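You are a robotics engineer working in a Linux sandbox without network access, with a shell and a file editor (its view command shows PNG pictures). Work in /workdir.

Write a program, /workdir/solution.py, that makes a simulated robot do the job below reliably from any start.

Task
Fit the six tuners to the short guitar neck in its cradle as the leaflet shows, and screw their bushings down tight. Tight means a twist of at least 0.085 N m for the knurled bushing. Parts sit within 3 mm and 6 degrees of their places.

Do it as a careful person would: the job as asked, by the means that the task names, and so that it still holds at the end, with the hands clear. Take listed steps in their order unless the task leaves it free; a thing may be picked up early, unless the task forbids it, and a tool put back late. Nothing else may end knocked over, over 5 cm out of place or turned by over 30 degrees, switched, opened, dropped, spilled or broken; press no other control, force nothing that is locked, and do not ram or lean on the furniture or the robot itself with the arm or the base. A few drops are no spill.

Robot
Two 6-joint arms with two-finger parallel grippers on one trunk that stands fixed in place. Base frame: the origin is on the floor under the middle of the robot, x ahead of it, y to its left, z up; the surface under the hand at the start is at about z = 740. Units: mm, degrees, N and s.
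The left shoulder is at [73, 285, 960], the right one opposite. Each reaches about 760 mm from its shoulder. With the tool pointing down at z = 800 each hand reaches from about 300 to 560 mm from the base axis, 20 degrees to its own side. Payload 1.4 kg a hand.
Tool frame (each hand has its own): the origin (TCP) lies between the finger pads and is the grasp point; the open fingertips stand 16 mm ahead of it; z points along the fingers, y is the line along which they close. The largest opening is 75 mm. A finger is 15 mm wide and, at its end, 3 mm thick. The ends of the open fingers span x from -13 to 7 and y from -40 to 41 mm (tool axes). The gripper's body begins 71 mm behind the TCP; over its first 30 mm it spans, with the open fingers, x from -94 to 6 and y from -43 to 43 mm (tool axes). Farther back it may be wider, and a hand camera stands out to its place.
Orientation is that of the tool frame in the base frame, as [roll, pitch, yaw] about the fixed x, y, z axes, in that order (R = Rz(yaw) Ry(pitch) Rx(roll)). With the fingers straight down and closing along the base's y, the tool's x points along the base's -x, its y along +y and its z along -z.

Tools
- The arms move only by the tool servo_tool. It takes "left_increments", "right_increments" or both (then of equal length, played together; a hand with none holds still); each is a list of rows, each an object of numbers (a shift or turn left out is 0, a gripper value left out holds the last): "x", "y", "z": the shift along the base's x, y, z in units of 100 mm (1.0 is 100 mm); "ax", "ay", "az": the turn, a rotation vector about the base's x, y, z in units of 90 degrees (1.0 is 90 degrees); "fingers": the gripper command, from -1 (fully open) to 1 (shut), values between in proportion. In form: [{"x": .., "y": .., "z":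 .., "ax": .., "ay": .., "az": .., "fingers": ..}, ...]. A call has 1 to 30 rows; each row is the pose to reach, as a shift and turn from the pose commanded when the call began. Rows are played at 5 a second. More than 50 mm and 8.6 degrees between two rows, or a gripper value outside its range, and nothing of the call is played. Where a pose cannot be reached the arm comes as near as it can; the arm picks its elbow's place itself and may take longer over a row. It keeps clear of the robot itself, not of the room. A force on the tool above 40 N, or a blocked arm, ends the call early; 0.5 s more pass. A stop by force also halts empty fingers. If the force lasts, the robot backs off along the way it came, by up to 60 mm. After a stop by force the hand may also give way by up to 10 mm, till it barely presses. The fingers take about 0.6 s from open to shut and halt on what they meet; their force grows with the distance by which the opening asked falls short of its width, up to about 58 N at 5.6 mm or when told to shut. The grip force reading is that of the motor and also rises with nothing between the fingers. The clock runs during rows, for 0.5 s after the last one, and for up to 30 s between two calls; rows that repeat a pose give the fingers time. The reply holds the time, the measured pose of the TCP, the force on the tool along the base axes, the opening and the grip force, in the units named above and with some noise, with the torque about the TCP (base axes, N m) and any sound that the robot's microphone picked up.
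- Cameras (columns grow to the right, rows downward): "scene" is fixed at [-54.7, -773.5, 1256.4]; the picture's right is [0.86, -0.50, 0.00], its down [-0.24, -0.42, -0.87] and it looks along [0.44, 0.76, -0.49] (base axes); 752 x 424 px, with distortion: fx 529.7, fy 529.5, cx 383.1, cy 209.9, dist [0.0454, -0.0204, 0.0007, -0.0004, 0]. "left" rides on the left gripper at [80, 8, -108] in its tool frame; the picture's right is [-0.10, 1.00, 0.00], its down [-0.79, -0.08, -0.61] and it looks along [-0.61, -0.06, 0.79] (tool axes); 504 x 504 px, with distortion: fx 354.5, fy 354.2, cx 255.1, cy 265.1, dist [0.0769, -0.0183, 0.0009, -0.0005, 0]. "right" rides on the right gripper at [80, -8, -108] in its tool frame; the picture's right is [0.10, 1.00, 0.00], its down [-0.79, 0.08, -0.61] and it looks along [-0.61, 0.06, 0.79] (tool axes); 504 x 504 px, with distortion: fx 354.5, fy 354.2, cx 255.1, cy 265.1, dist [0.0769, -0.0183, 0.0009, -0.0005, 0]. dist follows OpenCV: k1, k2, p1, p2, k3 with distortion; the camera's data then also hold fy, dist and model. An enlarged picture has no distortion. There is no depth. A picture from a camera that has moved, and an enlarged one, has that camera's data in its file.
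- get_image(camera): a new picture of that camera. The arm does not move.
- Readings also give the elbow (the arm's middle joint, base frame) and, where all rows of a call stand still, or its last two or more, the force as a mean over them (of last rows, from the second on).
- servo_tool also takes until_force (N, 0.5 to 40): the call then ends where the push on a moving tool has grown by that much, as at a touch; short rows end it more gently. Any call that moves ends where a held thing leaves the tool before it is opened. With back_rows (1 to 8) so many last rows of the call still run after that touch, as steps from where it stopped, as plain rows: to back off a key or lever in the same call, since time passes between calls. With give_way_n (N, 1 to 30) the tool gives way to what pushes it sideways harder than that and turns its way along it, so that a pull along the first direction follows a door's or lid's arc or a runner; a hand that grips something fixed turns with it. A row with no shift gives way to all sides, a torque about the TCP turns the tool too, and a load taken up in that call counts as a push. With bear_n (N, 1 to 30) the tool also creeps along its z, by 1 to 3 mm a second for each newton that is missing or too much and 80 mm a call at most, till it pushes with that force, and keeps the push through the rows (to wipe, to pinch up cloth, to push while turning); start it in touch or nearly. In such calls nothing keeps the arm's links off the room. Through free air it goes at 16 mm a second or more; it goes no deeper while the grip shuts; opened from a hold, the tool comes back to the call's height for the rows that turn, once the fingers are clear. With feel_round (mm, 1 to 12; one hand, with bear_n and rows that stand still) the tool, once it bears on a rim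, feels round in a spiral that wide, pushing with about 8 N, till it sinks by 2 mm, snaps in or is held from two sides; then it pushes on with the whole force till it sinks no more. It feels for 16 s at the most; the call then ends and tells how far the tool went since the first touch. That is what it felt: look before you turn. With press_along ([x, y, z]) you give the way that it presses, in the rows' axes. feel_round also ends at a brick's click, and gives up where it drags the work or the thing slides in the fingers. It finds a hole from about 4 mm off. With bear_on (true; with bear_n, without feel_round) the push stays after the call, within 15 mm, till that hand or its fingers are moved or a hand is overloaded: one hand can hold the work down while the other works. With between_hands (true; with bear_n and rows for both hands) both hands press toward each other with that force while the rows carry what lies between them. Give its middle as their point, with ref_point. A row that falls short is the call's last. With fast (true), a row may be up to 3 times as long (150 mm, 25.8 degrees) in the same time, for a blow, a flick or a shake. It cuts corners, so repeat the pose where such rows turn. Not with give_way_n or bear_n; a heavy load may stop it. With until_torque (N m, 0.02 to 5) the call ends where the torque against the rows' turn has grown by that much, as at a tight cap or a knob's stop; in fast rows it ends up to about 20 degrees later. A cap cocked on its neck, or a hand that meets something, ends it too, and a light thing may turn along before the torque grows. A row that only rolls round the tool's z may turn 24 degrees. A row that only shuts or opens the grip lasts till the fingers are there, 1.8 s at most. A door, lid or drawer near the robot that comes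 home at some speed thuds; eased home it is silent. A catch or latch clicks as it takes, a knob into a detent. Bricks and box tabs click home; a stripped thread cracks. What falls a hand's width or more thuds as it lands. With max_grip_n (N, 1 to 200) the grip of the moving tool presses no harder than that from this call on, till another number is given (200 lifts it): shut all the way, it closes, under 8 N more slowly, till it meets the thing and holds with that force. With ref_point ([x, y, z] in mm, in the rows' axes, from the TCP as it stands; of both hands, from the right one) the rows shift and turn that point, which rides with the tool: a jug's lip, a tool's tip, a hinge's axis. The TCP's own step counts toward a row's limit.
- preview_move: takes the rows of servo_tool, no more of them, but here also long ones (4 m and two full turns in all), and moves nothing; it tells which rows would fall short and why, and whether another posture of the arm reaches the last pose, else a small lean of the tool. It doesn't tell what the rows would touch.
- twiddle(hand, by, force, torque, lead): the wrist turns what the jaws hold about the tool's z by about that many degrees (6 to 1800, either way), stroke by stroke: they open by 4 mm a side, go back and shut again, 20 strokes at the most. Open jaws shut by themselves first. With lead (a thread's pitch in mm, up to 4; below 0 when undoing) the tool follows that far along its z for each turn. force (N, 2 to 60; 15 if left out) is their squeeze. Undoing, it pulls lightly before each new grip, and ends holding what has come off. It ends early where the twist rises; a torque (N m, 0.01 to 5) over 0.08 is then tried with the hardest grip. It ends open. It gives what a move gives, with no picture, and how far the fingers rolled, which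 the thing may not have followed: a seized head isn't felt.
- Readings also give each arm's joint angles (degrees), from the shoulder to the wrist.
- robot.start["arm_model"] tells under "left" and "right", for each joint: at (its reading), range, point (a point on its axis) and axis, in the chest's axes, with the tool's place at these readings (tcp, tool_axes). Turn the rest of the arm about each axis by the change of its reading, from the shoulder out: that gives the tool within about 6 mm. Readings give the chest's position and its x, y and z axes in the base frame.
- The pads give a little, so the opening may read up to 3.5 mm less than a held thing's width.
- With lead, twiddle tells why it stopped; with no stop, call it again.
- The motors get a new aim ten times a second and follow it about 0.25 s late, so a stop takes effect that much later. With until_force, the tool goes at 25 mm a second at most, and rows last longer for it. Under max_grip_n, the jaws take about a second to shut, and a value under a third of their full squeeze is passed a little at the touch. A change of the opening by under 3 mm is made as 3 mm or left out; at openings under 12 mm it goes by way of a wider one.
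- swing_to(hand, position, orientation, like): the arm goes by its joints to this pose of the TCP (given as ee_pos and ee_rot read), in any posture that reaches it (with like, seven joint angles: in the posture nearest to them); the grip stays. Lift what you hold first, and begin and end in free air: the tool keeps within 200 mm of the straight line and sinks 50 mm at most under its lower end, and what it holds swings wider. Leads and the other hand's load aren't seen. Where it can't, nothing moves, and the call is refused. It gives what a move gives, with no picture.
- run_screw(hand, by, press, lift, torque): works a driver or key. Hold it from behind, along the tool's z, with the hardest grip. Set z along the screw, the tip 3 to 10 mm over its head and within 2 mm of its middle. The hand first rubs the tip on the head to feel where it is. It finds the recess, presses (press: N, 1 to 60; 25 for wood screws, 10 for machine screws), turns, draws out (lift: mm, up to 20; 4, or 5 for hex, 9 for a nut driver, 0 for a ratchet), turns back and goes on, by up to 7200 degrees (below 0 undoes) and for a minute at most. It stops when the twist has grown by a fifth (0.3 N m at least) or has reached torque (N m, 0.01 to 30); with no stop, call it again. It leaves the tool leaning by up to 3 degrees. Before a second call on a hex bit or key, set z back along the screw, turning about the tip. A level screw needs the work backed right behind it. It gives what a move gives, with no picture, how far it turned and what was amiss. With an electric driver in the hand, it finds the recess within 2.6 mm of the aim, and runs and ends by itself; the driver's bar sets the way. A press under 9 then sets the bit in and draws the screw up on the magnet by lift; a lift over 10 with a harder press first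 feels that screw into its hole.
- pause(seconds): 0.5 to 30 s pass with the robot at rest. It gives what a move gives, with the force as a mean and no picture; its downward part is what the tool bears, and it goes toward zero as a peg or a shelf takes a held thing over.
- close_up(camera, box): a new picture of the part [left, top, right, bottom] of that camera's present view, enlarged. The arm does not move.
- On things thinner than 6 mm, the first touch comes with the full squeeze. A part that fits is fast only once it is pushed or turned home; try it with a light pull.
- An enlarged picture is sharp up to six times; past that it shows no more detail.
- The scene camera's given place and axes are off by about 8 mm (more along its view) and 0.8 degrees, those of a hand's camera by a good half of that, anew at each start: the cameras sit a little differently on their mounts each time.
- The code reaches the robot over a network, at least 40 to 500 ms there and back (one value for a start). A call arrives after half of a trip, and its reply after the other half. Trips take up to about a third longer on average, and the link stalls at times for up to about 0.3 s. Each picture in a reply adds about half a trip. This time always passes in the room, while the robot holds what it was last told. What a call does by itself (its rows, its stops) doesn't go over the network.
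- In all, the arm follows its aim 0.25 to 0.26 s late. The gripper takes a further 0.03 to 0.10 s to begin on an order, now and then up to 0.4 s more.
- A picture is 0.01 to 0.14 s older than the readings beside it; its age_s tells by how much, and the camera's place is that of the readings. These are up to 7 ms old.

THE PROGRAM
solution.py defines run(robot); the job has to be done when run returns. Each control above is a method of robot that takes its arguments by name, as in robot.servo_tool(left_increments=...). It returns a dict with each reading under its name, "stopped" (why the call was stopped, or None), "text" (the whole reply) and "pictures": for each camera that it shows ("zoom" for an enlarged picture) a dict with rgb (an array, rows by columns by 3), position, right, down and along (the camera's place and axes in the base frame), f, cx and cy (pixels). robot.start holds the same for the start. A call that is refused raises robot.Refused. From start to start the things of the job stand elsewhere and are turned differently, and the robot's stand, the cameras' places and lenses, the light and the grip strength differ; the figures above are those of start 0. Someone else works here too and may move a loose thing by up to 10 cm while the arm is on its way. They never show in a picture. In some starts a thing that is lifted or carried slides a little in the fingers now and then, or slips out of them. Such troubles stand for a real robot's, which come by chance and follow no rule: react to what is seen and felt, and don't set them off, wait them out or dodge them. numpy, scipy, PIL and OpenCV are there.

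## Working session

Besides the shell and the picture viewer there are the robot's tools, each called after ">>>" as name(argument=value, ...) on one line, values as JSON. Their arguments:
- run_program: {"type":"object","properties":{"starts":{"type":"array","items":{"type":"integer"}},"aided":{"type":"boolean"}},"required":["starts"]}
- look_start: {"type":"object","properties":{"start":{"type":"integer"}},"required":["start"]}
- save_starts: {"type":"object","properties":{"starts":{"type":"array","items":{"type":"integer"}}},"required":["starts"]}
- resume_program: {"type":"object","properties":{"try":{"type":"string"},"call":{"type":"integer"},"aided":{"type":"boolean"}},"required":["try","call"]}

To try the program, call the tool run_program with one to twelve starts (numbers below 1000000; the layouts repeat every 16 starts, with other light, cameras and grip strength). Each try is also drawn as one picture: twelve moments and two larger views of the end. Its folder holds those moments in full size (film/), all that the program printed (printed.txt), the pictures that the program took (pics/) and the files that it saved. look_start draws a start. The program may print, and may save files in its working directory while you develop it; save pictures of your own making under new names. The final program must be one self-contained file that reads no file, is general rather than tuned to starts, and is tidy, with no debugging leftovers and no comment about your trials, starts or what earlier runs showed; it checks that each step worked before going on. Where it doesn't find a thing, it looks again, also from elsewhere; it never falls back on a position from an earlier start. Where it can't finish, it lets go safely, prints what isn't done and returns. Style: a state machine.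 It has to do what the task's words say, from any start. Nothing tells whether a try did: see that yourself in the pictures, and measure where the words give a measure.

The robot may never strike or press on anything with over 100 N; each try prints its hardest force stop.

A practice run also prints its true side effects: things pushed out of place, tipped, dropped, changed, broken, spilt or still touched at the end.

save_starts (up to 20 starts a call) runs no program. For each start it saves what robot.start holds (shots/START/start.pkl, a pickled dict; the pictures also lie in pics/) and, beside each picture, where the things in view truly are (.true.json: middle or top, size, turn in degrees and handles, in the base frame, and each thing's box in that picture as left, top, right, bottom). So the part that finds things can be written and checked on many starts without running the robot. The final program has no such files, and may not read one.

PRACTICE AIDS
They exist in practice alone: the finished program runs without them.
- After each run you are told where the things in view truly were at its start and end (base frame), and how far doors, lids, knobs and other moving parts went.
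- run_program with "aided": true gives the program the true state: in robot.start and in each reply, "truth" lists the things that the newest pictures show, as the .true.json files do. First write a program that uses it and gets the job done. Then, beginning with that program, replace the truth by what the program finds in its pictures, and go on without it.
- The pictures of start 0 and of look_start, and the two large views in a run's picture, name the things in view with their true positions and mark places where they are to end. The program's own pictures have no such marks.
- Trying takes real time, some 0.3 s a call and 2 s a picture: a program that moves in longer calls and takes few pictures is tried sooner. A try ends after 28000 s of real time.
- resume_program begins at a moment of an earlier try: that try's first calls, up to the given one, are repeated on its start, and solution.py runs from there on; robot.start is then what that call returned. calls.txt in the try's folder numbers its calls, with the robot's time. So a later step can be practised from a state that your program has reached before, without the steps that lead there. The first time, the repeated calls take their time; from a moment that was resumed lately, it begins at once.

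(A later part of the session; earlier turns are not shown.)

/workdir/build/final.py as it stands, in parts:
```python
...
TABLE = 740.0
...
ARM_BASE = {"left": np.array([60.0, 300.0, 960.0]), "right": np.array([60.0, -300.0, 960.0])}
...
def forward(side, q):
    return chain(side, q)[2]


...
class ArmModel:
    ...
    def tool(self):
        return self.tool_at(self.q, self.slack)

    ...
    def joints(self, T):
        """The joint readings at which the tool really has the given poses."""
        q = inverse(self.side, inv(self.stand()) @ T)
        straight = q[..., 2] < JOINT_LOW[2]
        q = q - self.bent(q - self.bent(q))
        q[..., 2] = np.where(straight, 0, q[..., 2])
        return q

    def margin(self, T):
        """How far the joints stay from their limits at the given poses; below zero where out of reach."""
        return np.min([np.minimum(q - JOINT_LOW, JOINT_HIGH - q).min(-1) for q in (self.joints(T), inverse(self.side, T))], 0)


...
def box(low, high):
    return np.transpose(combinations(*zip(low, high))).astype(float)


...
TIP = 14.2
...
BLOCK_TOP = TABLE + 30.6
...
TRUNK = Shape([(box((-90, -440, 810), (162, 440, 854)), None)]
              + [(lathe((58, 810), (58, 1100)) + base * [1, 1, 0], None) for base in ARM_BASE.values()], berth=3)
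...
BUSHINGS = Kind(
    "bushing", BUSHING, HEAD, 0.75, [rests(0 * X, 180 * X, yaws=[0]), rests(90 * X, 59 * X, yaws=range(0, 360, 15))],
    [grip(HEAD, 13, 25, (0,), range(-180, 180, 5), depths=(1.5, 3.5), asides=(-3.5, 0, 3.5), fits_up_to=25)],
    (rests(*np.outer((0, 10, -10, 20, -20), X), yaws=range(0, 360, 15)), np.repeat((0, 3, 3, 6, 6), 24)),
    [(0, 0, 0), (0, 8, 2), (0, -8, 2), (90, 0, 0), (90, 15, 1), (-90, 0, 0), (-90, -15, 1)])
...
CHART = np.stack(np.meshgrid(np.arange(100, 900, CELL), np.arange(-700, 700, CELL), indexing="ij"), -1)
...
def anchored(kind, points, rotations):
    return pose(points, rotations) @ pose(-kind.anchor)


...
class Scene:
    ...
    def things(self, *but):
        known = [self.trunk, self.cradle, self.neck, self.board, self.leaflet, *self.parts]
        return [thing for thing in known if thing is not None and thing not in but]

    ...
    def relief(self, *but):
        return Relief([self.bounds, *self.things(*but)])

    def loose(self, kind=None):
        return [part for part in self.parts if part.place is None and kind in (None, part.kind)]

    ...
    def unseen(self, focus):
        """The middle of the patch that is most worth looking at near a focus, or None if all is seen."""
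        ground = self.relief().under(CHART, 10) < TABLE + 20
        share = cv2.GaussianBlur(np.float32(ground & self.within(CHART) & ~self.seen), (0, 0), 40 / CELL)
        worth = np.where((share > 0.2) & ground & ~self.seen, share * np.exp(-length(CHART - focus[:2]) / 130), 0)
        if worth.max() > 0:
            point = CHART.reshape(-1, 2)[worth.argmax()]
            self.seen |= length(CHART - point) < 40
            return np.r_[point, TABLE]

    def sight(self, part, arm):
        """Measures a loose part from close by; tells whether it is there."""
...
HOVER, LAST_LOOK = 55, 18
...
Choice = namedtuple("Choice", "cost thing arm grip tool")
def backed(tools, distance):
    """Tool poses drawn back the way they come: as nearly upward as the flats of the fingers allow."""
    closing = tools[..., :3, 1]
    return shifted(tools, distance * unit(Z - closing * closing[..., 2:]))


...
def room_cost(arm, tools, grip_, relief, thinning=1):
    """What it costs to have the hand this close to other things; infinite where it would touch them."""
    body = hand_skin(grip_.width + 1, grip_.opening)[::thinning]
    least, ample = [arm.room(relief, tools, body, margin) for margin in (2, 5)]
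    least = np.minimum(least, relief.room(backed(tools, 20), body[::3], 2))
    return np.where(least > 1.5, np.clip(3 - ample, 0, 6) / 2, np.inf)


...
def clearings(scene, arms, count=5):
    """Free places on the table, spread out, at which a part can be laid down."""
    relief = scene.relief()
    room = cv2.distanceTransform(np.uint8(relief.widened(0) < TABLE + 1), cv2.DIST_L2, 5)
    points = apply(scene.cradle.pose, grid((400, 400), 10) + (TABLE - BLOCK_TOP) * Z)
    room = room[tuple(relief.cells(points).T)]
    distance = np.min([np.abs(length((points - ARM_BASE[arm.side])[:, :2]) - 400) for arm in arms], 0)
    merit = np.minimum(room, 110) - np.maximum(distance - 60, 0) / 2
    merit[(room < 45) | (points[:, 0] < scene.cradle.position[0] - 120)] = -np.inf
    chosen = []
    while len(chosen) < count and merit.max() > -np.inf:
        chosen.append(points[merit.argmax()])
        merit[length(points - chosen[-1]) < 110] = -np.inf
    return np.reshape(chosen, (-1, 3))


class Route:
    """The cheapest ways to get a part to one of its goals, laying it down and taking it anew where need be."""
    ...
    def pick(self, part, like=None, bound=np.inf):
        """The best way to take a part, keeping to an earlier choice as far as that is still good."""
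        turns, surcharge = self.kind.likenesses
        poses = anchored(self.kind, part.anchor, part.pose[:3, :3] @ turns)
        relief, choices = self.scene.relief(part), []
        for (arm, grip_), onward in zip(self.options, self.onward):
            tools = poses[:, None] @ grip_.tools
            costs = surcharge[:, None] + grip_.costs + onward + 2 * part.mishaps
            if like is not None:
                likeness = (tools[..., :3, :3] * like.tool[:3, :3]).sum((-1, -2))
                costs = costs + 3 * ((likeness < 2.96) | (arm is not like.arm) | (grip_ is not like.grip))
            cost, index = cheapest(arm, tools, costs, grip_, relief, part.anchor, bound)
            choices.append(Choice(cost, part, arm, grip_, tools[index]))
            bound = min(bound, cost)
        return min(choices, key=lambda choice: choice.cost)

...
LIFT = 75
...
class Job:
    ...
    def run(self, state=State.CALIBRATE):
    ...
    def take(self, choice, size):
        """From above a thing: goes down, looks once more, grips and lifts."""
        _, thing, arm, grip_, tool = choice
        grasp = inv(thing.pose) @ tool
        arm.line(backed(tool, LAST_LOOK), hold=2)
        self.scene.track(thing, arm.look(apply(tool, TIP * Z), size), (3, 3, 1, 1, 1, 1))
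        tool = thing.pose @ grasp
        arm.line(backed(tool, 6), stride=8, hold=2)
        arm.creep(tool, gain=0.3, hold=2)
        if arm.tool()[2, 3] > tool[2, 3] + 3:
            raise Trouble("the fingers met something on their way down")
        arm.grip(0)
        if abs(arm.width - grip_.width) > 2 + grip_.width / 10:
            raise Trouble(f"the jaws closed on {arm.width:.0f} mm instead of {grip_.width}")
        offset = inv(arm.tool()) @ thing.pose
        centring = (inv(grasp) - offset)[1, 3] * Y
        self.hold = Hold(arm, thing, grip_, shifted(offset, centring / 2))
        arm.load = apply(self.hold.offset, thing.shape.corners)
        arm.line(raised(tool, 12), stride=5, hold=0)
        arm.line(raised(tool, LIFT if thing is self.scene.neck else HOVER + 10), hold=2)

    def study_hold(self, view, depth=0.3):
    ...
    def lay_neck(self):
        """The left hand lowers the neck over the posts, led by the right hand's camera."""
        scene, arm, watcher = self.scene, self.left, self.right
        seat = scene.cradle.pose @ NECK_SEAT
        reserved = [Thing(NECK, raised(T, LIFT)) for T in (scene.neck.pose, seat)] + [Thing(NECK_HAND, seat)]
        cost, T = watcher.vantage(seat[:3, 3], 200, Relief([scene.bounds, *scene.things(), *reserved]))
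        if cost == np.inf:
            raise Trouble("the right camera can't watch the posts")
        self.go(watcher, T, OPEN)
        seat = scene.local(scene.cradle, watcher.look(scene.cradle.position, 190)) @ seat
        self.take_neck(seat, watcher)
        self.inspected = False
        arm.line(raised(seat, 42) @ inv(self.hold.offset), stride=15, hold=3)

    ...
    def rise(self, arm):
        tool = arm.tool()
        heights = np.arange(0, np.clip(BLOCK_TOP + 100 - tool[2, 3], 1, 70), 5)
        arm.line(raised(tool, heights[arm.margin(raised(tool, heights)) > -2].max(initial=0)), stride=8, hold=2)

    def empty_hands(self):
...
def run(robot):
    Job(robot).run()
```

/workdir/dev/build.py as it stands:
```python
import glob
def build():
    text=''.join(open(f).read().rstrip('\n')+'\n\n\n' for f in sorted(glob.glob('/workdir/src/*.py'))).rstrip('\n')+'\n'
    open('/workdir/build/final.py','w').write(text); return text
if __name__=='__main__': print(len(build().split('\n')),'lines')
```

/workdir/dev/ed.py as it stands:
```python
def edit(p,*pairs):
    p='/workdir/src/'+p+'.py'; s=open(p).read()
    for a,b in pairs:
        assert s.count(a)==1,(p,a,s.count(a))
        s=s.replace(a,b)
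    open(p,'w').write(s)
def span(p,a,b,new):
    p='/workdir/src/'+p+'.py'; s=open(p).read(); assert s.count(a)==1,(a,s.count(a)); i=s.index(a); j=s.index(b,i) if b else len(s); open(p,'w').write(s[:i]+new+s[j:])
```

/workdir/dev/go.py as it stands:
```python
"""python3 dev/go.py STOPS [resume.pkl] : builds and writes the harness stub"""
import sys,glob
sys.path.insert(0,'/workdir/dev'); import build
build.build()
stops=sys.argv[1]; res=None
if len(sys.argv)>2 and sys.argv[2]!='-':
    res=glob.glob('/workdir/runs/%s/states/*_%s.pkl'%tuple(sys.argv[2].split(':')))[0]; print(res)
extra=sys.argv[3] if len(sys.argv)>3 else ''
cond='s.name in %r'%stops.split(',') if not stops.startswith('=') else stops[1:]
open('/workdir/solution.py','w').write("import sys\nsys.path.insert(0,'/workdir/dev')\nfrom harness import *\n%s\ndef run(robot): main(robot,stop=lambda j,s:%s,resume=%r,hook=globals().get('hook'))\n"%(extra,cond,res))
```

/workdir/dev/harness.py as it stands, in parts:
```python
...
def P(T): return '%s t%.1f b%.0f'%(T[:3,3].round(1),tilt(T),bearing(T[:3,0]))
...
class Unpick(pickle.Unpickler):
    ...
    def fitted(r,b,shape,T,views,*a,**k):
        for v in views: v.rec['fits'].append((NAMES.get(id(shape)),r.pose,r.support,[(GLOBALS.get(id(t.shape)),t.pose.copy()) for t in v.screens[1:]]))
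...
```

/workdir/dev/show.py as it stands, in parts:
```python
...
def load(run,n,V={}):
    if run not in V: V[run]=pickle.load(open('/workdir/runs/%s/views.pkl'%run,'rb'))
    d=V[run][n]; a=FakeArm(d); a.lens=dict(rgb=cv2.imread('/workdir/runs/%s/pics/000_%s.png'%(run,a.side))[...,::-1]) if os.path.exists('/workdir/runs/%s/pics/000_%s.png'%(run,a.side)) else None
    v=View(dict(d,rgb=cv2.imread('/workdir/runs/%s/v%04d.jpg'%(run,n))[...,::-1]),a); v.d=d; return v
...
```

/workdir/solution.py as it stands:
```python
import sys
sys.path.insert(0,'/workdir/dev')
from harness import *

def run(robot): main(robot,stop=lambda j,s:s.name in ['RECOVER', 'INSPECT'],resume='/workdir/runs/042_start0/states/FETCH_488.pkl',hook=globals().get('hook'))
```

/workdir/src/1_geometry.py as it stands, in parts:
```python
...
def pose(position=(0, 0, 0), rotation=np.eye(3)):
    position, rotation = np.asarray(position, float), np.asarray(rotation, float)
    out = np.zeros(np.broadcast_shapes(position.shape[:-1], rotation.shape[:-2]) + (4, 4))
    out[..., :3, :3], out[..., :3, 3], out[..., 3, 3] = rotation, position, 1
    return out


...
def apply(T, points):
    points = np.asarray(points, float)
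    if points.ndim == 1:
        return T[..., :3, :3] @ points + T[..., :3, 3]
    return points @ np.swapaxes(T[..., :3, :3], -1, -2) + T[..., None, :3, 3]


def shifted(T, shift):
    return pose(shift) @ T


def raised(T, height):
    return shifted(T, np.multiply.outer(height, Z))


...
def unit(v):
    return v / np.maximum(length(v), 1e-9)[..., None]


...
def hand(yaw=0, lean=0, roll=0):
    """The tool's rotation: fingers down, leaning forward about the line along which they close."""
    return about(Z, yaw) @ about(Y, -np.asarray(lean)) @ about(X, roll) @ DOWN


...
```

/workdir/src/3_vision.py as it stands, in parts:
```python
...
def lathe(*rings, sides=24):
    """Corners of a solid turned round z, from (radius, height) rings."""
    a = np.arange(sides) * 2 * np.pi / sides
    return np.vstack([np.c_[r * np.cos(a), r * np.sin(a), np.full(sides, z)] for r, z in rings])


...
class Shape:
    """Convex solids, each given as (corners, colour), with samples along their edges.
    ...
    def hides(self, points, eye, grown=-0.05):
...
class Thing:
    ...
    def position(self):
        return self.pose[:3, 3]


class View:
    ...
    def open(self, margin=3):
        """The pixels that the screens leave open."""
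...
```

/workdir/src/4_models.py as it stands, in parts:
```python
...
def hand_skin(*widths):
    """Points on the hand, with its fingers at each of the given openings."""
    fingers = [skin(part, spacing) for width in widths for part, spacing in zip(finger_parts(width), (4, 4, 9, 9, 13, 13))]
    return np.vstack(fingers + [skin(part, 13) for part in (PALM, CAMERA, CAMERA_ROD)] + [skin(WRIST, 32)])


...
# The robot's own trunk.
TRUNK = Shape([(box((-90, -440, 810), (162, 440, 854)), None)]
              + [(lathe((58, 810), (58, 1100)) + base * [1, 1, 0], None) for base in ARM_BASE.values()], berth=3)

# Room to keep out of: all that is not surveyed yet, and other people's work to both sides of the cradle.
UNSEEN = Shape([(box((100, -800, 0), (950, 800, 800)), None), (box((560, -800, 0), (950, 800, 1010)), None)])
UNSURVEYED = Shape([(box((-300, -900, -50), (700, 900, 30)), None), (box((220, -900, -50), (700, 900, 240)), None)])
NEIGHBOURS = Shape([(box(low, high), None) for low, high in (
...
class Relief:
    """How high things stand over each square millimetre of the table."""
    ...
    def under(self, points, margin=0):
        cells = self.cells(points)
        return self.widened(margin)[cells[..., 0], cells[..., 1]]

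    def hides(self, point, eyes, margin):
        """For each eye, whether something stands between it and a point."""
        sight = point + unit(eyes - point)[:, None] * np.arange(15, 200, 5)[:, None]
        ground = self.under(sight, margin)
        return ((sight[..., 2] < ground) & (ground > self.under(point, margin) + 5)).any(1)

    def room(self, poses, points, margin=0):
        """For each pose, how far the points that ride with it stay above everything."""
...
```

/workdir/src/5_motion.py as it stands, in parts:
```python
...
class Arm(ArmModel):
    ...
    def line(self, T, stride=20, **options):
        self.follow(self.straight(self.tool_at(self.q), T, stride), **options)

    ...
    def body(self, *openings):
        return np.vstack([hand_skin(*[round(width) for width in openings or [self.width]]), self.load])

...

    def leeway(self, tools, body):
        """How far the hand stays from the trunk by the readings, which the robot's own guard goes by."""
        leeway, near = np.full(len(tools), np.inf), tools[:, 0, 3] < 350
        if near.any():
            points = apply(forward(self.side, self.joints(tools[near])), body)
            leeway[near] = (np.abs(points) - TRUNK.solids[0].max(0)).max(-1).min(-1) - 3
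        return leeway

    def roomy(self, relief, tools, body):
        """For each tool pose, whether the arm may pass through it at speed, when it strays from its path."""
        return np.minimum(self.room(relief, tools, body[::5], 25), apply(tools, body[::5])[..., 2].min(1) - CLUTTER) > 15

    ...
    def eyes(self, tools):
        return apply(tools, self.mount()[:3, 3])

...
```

```bash
cd /workdir/dev; python3 - <<'E'
from ed import *
edit('8_planning',('''        poses = anchored(self.kind, part.anchor, part.pose[:3, :3] @ turns)
        relief, choices = self.scene.relief(part), []
''','''        relief, choices = self.scene.relief(part), []
        sunk = np.clip(-relief.room(part.pose[None], part.shape.corners)[0], 0, 3)
        poses = anchored(self.kind, part.anchor + sunk * Z, part.pose[:3, :3] @ turns)
'''),('Choice(cost, part, arm, grip_, tools[index]))','Choice(cost, part, arm, grip_, raised(tools[index], -sunk)))'))
E
python3 build.py; cat > x6.py <<'E'
from harness import *
import cProfile,pstats
ld=lambda f:Unpick(open('/workdir/runs/'+f,'rb')).load()[0]
j=ld('042_start0/states/FETCH_488.pkl'); sc=j.scene; part=sc.loose(BUSHINGS)[0]; a=j.right; rel=sc.relief(part); g=BUSHINGS.grips[0]
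goals=np.vstack([sc.goals(BUSHINGS,p) for p in range(6) if p not in sc.fitted(BUSHINGS)])
def f():
  for relays in(0,1):
    t=time.time(); r=Route(BUSHINGS,goals,sc,j.arms,relays); t1=time.time(); c=r.pick(part); print(relays,c.cost,P(c.tool),t1-t,time.time()-t1)
  print(r.onward[1].reshape(72,6)[24:48].round(1).min(1))
cProfile.run('f()','/tmp/p'); pstats.Stats('/tmp/p').sort_stats('cumtime').print_stats(14)
for lean in(-25,-30,-35):
  for d in(1.5,3.5):
    for s in(-3.5,0,3.5):
      T=(pose(part.anchor+1.6*Z,hand(0,lean,0))@pose([s,0,d-TIP]))[None]; print(lean,d,s,a.room(rel,T,hand_skin(14,25),2).round(1),a.leeway(T,hand_skin(14,25)).round(1),rel.hides(part.anchor,a.eyes(backed(T,55)),5))
E
python3 x6.py | cut -c1-150
```

```text
2071 lines
0 inf [ 174.  -237.1  734.2] t0.4 b1 0.6107103824615479 1.8465254306793213
1 inf [ 174.  -237.1  734.2] t0.4 b1 3.645368814468384 2.9344210624694824
[18.4 18.4 18.4 10.  10.   8.   8.   1.7  1.3  1.   0.7  0.3  0.   0.3  0.7  1.   1.3  1.7  8.   8.   8.   8.   8.   8.5]
Thu Dec 24 21:52:09 2026    /tmp/p

         572895 function calls (572857 primitive calls) in 9.038 seconds

   Ordered by: cumulative time
   List reduced from 257 to 14 due to restriction <14>

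   ncalls  tottime  percall  cumtime  percall filename:lineno(function)
        1    0.000    0.000    9.038    9.038 {built-in method builtins.exec}
        1    0.000    0.000    9.038    9.038 <string>:1(<module>)
        1    0.008    0.008    9.038    9.038 /workdir/dev/x6.py:6(f)
      142    0.021    0.000    5.709    0.040 /workdir/build/final.py:1373(room_cost)
      284    0.328    0.001    5.277    0.019 /workdir/build/final.py:787(room)
        2    0.017    0.009    4.777    2.388 /workdir/build/final.py:1464(pick)
        4    0.064    0.016    4.375    1.094 /workdir/build/final.py:1389(cheapest)
        2    0.000    0.000    4.250    2.125 /workdir/build/final.py:1431(__init__)
        6    0.012    0.002    3.612    0.602 /workdir/build/final.py:1381(effort)
        1    0.029    0.029    2.896    2.896 /workdir/build/final.py:1448(add_stages)
     1828    0.749    0.000    2.322    0.001 /workdir/build/final.py:633(under)
      826    0.051    0.000    2.250    0.003 /workdir/build/final.py:228(joints)
      428    0.148    0.000    2.206    0.005 /workdir/build/final.py:643(room)
      284    0.203    0.001    1.820    0.006 /workdir/build/final.py:795(leeway)


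-25 1.5 -3.5 [2.8] [6.6] [ True]
-25 1.5 0 [1.4] [3.4] [ True]
-25 1.5 3.5 [-1.8] [0.2] [ True]
-25 3.5 -3.5 [1.] [5.7] [ True]
-25 3.5 0 [0.5] [2.5] [ True]
-25 3.5 3.5 [-2.7] [-0.7] [ True]
-30 1.5 -3.5 [1.4] [5.7] [False]
-30 1.5 0 [0.7] [2.7] [False]
-30 1.5 3.5 [-2.4] [-0.4] [False]
-30 3.5 -3.5 [-0.4] [4.7] [False]
-30 3.5 0 [-0.4] [1.6] [False]
-30 3.5 3.5 [-3.4] [-1.4] [False]
-35 1.5 -3.5 [-8.9] [4.8] [False]
-35 1.5 0 [-0.3] [1.9] [False]
-35 1.5 3.5 [-3.] [-1.] [False]
-35 3.5 -3.5 [-10.5] [3.6] [False]
-35 3.5 0 [-1.3] [0.7] [False]
-35 3.5 3.5 [-4.1] [-2.1] [False]
```

```bash
cd /workdir/dev; python3 - <<'E'
from ed import *
span('4_models','TRUNK = Shape','\n\n# Room to keep','''TRUNK = Shape([(box((-90, -437, 811), (161, 437, 853)), None)]
              + [(lathe((60, 811), (60, 1100), sides=8) + base * [1, 1, 0], None) for base in ARM_BASE.values()])
''')
edit('4_models',('''        return ((sight[..., 2] < ground) & (ground > self.under(point, margin) + 5)).any(1)''','''        low = (sight[..., 2] < ground) & (ground > self.under(point, margin) + 5)
        return low.any(1) | TRUNK.hides(eyes, point, margin)'''))
span('5_motion','    def leeway','    def roomy','''    def leeway(self, tools, body):
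        """How far the hand stays from the trunk, really and by the readings that the robot's own guard goes by."""
        leeway, near = np.full(len(tools), np.inf), tools[:, 0, 3] < 360
        if near.any():
            points = apply(np.stack([tools[near], forward(self.side, self.joints(tools[near]))]), body)
            depth, close = np.full(points.shape[:-1], -60.0), points[..., 0] < 220
            depth[close] = TRUNK.depth(points[close])
            leeway[near] = -depth.max((0, 2)) - 4
        return leeway

''')
edit('7_scene',('Relief([self.bounds, *self.things(*but)])','Relief([self.bounds, *self.things(self.trunk, *but)])'),
 ('ground = self.relief().under(CHART, 10) < TABLE + 20','ground = (self.relief().under(CHART, 10) < TABLE + 20) & (CHART[..., 0] > 150)'))
edit('8_planning',('''as nearly upward as the flats of the fingers allow."""
    closing = tools[..., :3, 1]
    return shifted(tools, distance * unit(Z - closing * closing[..., 2:]))''','''upward and off the trunk, as nearly as the flats of the fingers allow."""
    closing, way = tools[..., :3, 1], Z + np.multiply.outer(np.clip((215 - tools[..., 0, 3]) / 50, 0, 0.9), X)
    return shifted(tools, distance * unit(way - closing * (closing * way).sum(-1, keepdims=True)))'''),
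 ('''    least = np.minimum(least, relief.room(backed(tools, 20), body[::3], 2))
''','''    for height in (20, HOVER):
        least = np.minimum(least, arm.room(relief, backed(tools, height), body[::3], 2))
'''),('(points[:, 0] < scene.cradle.position[0] - 120)','(points[:, 0] < max(scene.cradle.position[0] - 120, 260))'))
edit('9_job',('''        arm.line(raised(tool, 12), stride=5, hold=0)
        arm.line(raised(tool, LIFT if thing is self.scene.neck else HOVER + 10), hold=2)
''','''        arm.line(raised(tool, 10), stride=5, hold=0)
        arm.line(raised(tool, LIFT) if thing is self.scene.neck else raised(backed(tool, HOVER), 10), hold=2)
'''),('Relief([scene.bounds, *scene.things(), *reserved])','Relief([scene.bounds, *scene.things(scene.trunk), *reserved])'),
('''        heights = np.arange(0, np.clip(BLOCK_TOP + 100 - tool[2, 3], 1, 70), 5)
        arm.line(raised(tool, heights[arm.margin(raised(tool, heights)) > -2].max(initial=0)), stride=8, hold=2)
''','''        tools = [backed(tool, height) for height in np.arange(5, np.clip(BLOCK_TOP + 100 - tool[2, 3], 0, 70), 5)]
        arm.line(([tool] + [T for T in tools if arm.margin(T) > -2])[-1], stride=8, hold=2)
'''))
E
python3 build.py; python3 x6.py | cut -c1-150 | head -16; python3 - <<'E'
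import json,glob
for s in range(16):
    T={}
    for f in glob.glob('/workdir/shots/%d/pics/*.true.json'%s):
        d=json.load(open(f)); d=d if isinstance(d,list) else d.get('things',d)
        for t in d:
            if 'centre' in t and any(k in t['name'] for k in('sealed','knurled')): T[tuple(t['centre'])]=t['name'][:2]
    print(s,len(T),sorted((k,v) for k,v in T.items() if k[0]<230))
E
```

```text
2075 lines
0 3.6515711546101617 [ 183.  -237.1  758.4] t154.7 b-179 0.6065020561218262 2.5245752334594727
1 3.6515711546101617 [ 183.  -237.1  758.4] t154.7 b-179 5.2531960010528564 4.503303527832031
[18.4 18.4 18.4 10.  10.   8.   8.   1.7  1.3  1.   0.7  0.3  0.   0.3  0.7  1.   1.3  1.7  8.   8.   8.   8.   8.   8.5]
Thu Dec 24 21:52:55 2026    /tmp/p

         394943 function calls (394905 primitive calls) in 12.889 seconds

   Ordered by: cumulative time
   List reduced from 260 to 14 due to restriction <14>

   ncalls  tottime  percall  cumtime  percall filename:lineno(function)
        1    0.000    0.000   12.889   12.889 {built-in method builtins.exec}
        1    0.000    0.000   12.888   12.888 <string>:1(<module>)
        1    0.002    0.002   12.888   12.888 /workdir/dev/x6.py:6(f)
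       66    0.033    0.000   10.363    0.157 /workdir/build/final.py:1376(room_cost)
      264    0.542    0.002   10.239    0.039 /workdir/build/final.py:788(room)
0 11 [((207.0, -170.0, 760.0), 'se'), ((215.0, -1.0, 746.0), 'kn')]
1 12 [((189.0, 12.0, 760.0), 'se'), ((204.0, -252.0, 746.0), 'kn')]
2 12 []
3 12 [((183.0, -213.0, 746.0), 'kn'), ((196.0, -18.0, 760.0), 'se')]
4 12 [((199.0, -193.0, 760.0), 'se')]
5 12 []
6 12 []
7 12 [((197.0, -245.0, 746.0), 'kn'), ((227.0, -181.0, 764.0), 'se')]
8 12 []
9 12 []
10 12 [((226.0, -34.0, 746.0), 'kn')]
11 12 []
12 11 [((180.0, -117.0, 746.0), 'kn'), ((191.0, 66.0, 760.0), 'se')]
13 12 []
14 12 []
15 12 []
```

```bash
cd /workdir; python3 dev/go.py RECOVER,INSPECT 042_start0:488
```

```text
/workdir/runs/042_start0/states/FETCH_488.pkl
```

>>> resume_program(try="042_start0", call=488, aided=true)

```text
start 0: the program ran to its end; ended at 1044 s after 149 calls; force stops 0; side effects: none; picture: runs/044_start0/film.png
truly, at the start (base frame, mm): short guitar neck middle [472.0, 124.0, 753.0], turned -88.0 degrees; sealed tuner middle [332.0, -445.0, 760.0], turned -9.0 degrees; sealed tuner middle [625.0, -275.0, 760.0], turned -54.0 degrees; sealed tuner middle [337.0, -310.0, 769.0], turned 180.0 degrees; sealed tuner middle [397.0, -320.0, 769.0], turned -163.0 degrees; sealed tuner middle [207.0, -170.0, 760.0], turned -8.0 degrees; sealed tuner middle [526.0, -226.0, 760.0], turned -2.0 degrees; knurled bushing middle [215.0, -1.0, 746.0], turned -2.0 degrees; knurled bushing middle [347.0, -204.0, 746.0], turned 155.0 degrees; knurled bushing middle [331.0, -257.0, 755.0], turned -41.0 degrees; knurled bushing middle [396.0, -188.0, 746.0], turned -160.0 degrees; knurled bushing middle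 [525.0, -289.0, 746.0], turned -42.0 degrees; tuner board middle [357.0, -285.0, 749.0], turned -90.0 degrees; neck cradle middle [317.0, 120.0, 765.0], turned -90.0 degrees; red patch lead middle [439.0, -567.0, 743.0]; tuner leaflet middle [663.0, -21.0, 873.0], turned -93.0 degrees
truly, at the end (base frame, mm): short guitar neck middle [317.0, 113.0, 790.0], turned -90.0 degrees; sealed tuner middle [278.0, -146.0, 785.0], turned 90.0 degrees; sealed tuner middle [356.0, -63.0, 786.0], turned -92.0 degrees; sealed tuner middle [356.0, -105.0, 786.0], turned -95.0 degrees; sealed tuner middle [357.0, -146.0, 785.0], turned -90.0 degrees; sealed tuner middle [278.0, -104.0, 785.0], turned 91.0 degrees; sealed tuner middle [278.0, -62.0, 785.0], turned 91.0 degrees; knurled bushing middle [341.0, -104.0, 792.0], turned -21.0 degrees; knurled bushing middle [293.0, -62.0, 798.0], turned -161.0 degrees; knurled bushing middle [293.0, -104.0, 798.0], turned -132.0 degrees; knurled bushing middle [293.0, -146.0, 798.0], turned 33.0 degrees; knurled bushing middle [342.0, -146.0, 798.0], turned -117.0 degrees; knurled bushing middle [341.0, -62.0, 792.0], turned -95.0 degrees; tuner board middle [357.0, -285.0, 749.0], turned -90.0 degrees; neck cradle middle [317.0, 121.0, 765.0], turned -90.0 degrees; carton middle [317.0, 610.0, 750.0], turned 0.0 degrees
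truly, parts that move: shipping box right front ear turns from 90 (shut) to 0 (open) degrees: -0 at the start, -0 to -0 on the way, -0 at the end
Trouble in SCREW: a bushing did not come down tight
[637 t=1044 real=493 pics=12]
```

```bash
cd /workdir; cut -c1-230 runs/044_start0/log.txt | grep -v "local\|examine\|^  hold"
```

```text
== FETCH [488 t=747 real=0 pics=0]
  stock v0 right parts 12 dropped []
  sight True v1 B0.92 [ 179.3 -237.5  740.6] t0.7 b1 moved [ 0.4 -0.1  1.5] | bush[178, -236, 746] y95 t0
  take cost 3.6 right w 13 [ 186.9 -237.1  757.4] t155.5 b-179 q [ 18.  30. 137.  34.  -6.  14.]
  track BUSHING True v2 B0.92 [ 178.5 -237.   740.7] t0.7 b1 moved [-0.8  0.5  0.1 -0.1 -0.   0. ]
  took w12.7 [498 t=765 real=21 pics=3]
== CARRY [498 t=765 real=21 pics=3]
  destination 7 [292.1 -62.9 797.5] t0.2 b105 q [ 63.  46.  86.  65.  18. -40.]
== SET_BUSHING [501 t=770 real=28 pics=4]
  sink 3.5 True lag [-0.8 -1.  -1. ] F [-0.49 -0.79  1.92] before 1.8
  sink 7.5 True lag [-0.4 -1.4 -0.7] F [-1.12 -0.3   2.21] before 1.8
  check_bushing 1.8 v7 N0.59 B0.83 [292.2 -63.1 787.4] t0.3 b-0 | bush[293, -63, 798] y-162 t0
== SCREW [513 t=782 real=49 pics=8]
  strokes right 240 lean 0 q3min 94
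  check_bushing 4.23 v8 N0.78 B0.92 [341.1 -62.2 789.9] t0.1 b0 | bush[341, -63, 798] y-58 t0
    turn True q6 108 lag 1.68 err [-0.9 -1.  -0.1] F [ 2.9  2.7 -0.7] M [-0.01  0.01  0.06]
    turn True q6 108 lag 1.58 err [-0.5 -0.8  0.3] F [ 2.8  3.4 -0.7] M [ 0.   -0.02  0.04]
    turn True q6 108 lag 1.99 err [-0.2 -1.1 -1.3] F [ 0.2  0.5 -0.6] M [-0.01  0.    0.06]
    turn True q6 108 lag 1.84 err [-1.2  1.   0.5] F [ 3.3  2.6 -0.4] M [ 0.01 -0.02  0.06]
    turn True q6 108 lag 1.76 err [-1.1  1.   0.2] F [2.8 1.7 0.4] M [-0.04 -0.01  0.08]
    turn True q6 108 lag 1.99 err [-0.8 -0.7 -0.1] F [3.1 1.9 0.5] M [-0.08 -0.06  0.07]
    turn True q6 108 lag 2.31 err [-1.   0.6  0.1] F [1.8 0.  0.4] M [-0.07  0.05  0.08]
    turn True q6 108 lag 2.24 err [-0.9  0.2 -0.2] F [ 1.8  1.6 -0.3] M [-0.03  0.03  0.04]
    turn True q6 108 lag 1.98 err [-0.4  0.1 -0.4] F [ 2.8  2.6 -0.6] M [-0.09  0.04  0.09]
   [566] servo_tool stopped=stopped in row 5 (right hand): the torque grew by the amount asked; the commanded pose is now the measured one | 
    turn False q6 -48 lag 0.00 err [0. 0. 0.] F [2.2 2.4 2.2] M [ 0.06 -0.12 -0.14]
    turn True q6 -48 lag 4.40 err [ 0.2 -1.2  0. ] F [2.1 1.4 2.4] M [-0.06  0.26  0.16]
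    turn True q6 -43 lag 4.10 err [-0.2 -1.3  0.1] F [-3.  -2.6  1.2] M [ 0.14 -0.08  0.2 ]
    turn True q6 -39 lag 4.10 err [ 0.2 -1.2 -0.3] F [-4.  -3.9  1.8] M [ 0.08 -0.06  0.17]
    turn True q6 -34 lag 4.43 err [ 0.2 -1.1 -0.4] F [-3.6 -3.9  2.7] M [ 0.12 -0.08  0.24]
    turn True q6 -30 lag 4.49 err [ 0.2 -1.  -0.2] F [-3.9 -2.9  0.1] M [-0.02 -0.01  0.28]
    turn True q6 -26 lag 4.74 err [ 0.1 -0.9 -0.1] F [-3.4 -2.8 -0.1] M [-0.04  0.1   0.33]
  check_bushing -1.32 v9 N0.62 B0.81 [340.3 -61.9 784.4] t0.2 b0 | bush[341, -62, 792] y-95 t0
== SCREW [576 t=914 real=282 pics=10]
  strokes right 245 lean 0 q3min 102
  check_bushing 5.11 v10 N0.71 B0.93 [ 341.  -104.4  790.8] t0.1 b-0 | bush[341, -104, 798] y14 t0
    turn True q6 113 lag 1.83 err [-0.2  1.   0.5] F [ 2.2  2.2 -0.2] M [-0.01  0.    0.  ]
    turn True q6 113 lag 1.68 err [-0.6  0.4 -0.1] F [ 2.8  2.7 -0.4] M [-0.03  0.01  0.04]
    turn True q6 113 lag 1.53 err [-0.5  0.3 -0.1] F [ 3.8  2.3 -0.1] M [ 0.01 -0.02  0.05]
    turn True q6 113 lag 1.85 err [-1.2  0.9 -0. ] F [2.4 0.9 0.8] M [-0.07  0.01  0.03]
    turn True q6 113 lag 2.00 err [-0.6  0.2 -0.3] F [3.6 0.8 0.1] M [-0.02 -0.03  0.09]
    turn True q6 112 lag 2.25 err [-0.   0.9  0.6] F [2.8 1.  0. ] M [-0.05  0.04  0.04]
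    turn True q6 113 lag 1.86 err [-0.7  0.6  0.2] F [ 2.9  1.7 -1.2] M [ 0.05 -0.03  0.05]
    turn True q6 113 lag 1.42 err [-0.7  0.4  0.1] F [ 1.4  1.  -1. ] M [-0.02  0.    0.04]
    turn True q6 113 lag 2.01 err [-0.   0.3 -1.1] F [ 3.3  1.7 -0.7] M [ 0.04 -0.03  0.05]
   [629] servo_tool stopped=stopped in row 3 (right hand): the torque grew by the amount asked; the commanded pose is now the measured one | 
    turn False q6 -86 lag 0.00 err [0. 0. 0.] F [1.5 1.9 2.4] M [ 0.23 -0.07 -0.16]
    turn True q6 -86 lag 4.62 err [ 0.6 -0.7 -0.1] F [2.4 0.2 0.5] M [-0.16  0.13  0.22]
    turn True q6 -81 lag 4.70 err [ 0.  -0.6 -0.4] F [-1.9 -4.5  1.1] M [-0.01  0.04  0.24]
    turn True q6 -76 lag 4.79 err [ 0.1 -0.6 -0.5] F [-2.7 -3.8  0.9] M [ 0.07 -0.06  0.29]
    turn True q6 -72 lag 5.00 err [ 0.2 -0.4 -0.5] F [-3.4 -4.   0.1] M [ 0.02 -0.07  0.27]
  check_bushing 3.24 v11 N0.84 B0.84 [ 342.1 -105.1  788.6] t0.2 b0 | bush[341, -104, 792] y-21 t0
PRINT Trouble in SCREW: a bushing did not come down tight
== RECOVER [637 t=1044 real=493 pics=12]
END [637 t=1044 real=493 pics=12]
```

```bash
cd /workdir; wc -l src/*; ls runs | tail -5
```

```text
   117 src/1_geometry.py
   123 src/2_arm.py
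   251 src/3_vision.py
   161 src/4_models.py
    33 src/4b_kinds.py
   251 src/5_motion.py
   146 src/6_finding.py
   255 src/7_scene.py
   183 src/8_planning.py
   544 src/9_job.py
  2064 total
040_start0
041_start0
042_start0
043_start0
044_start0
```

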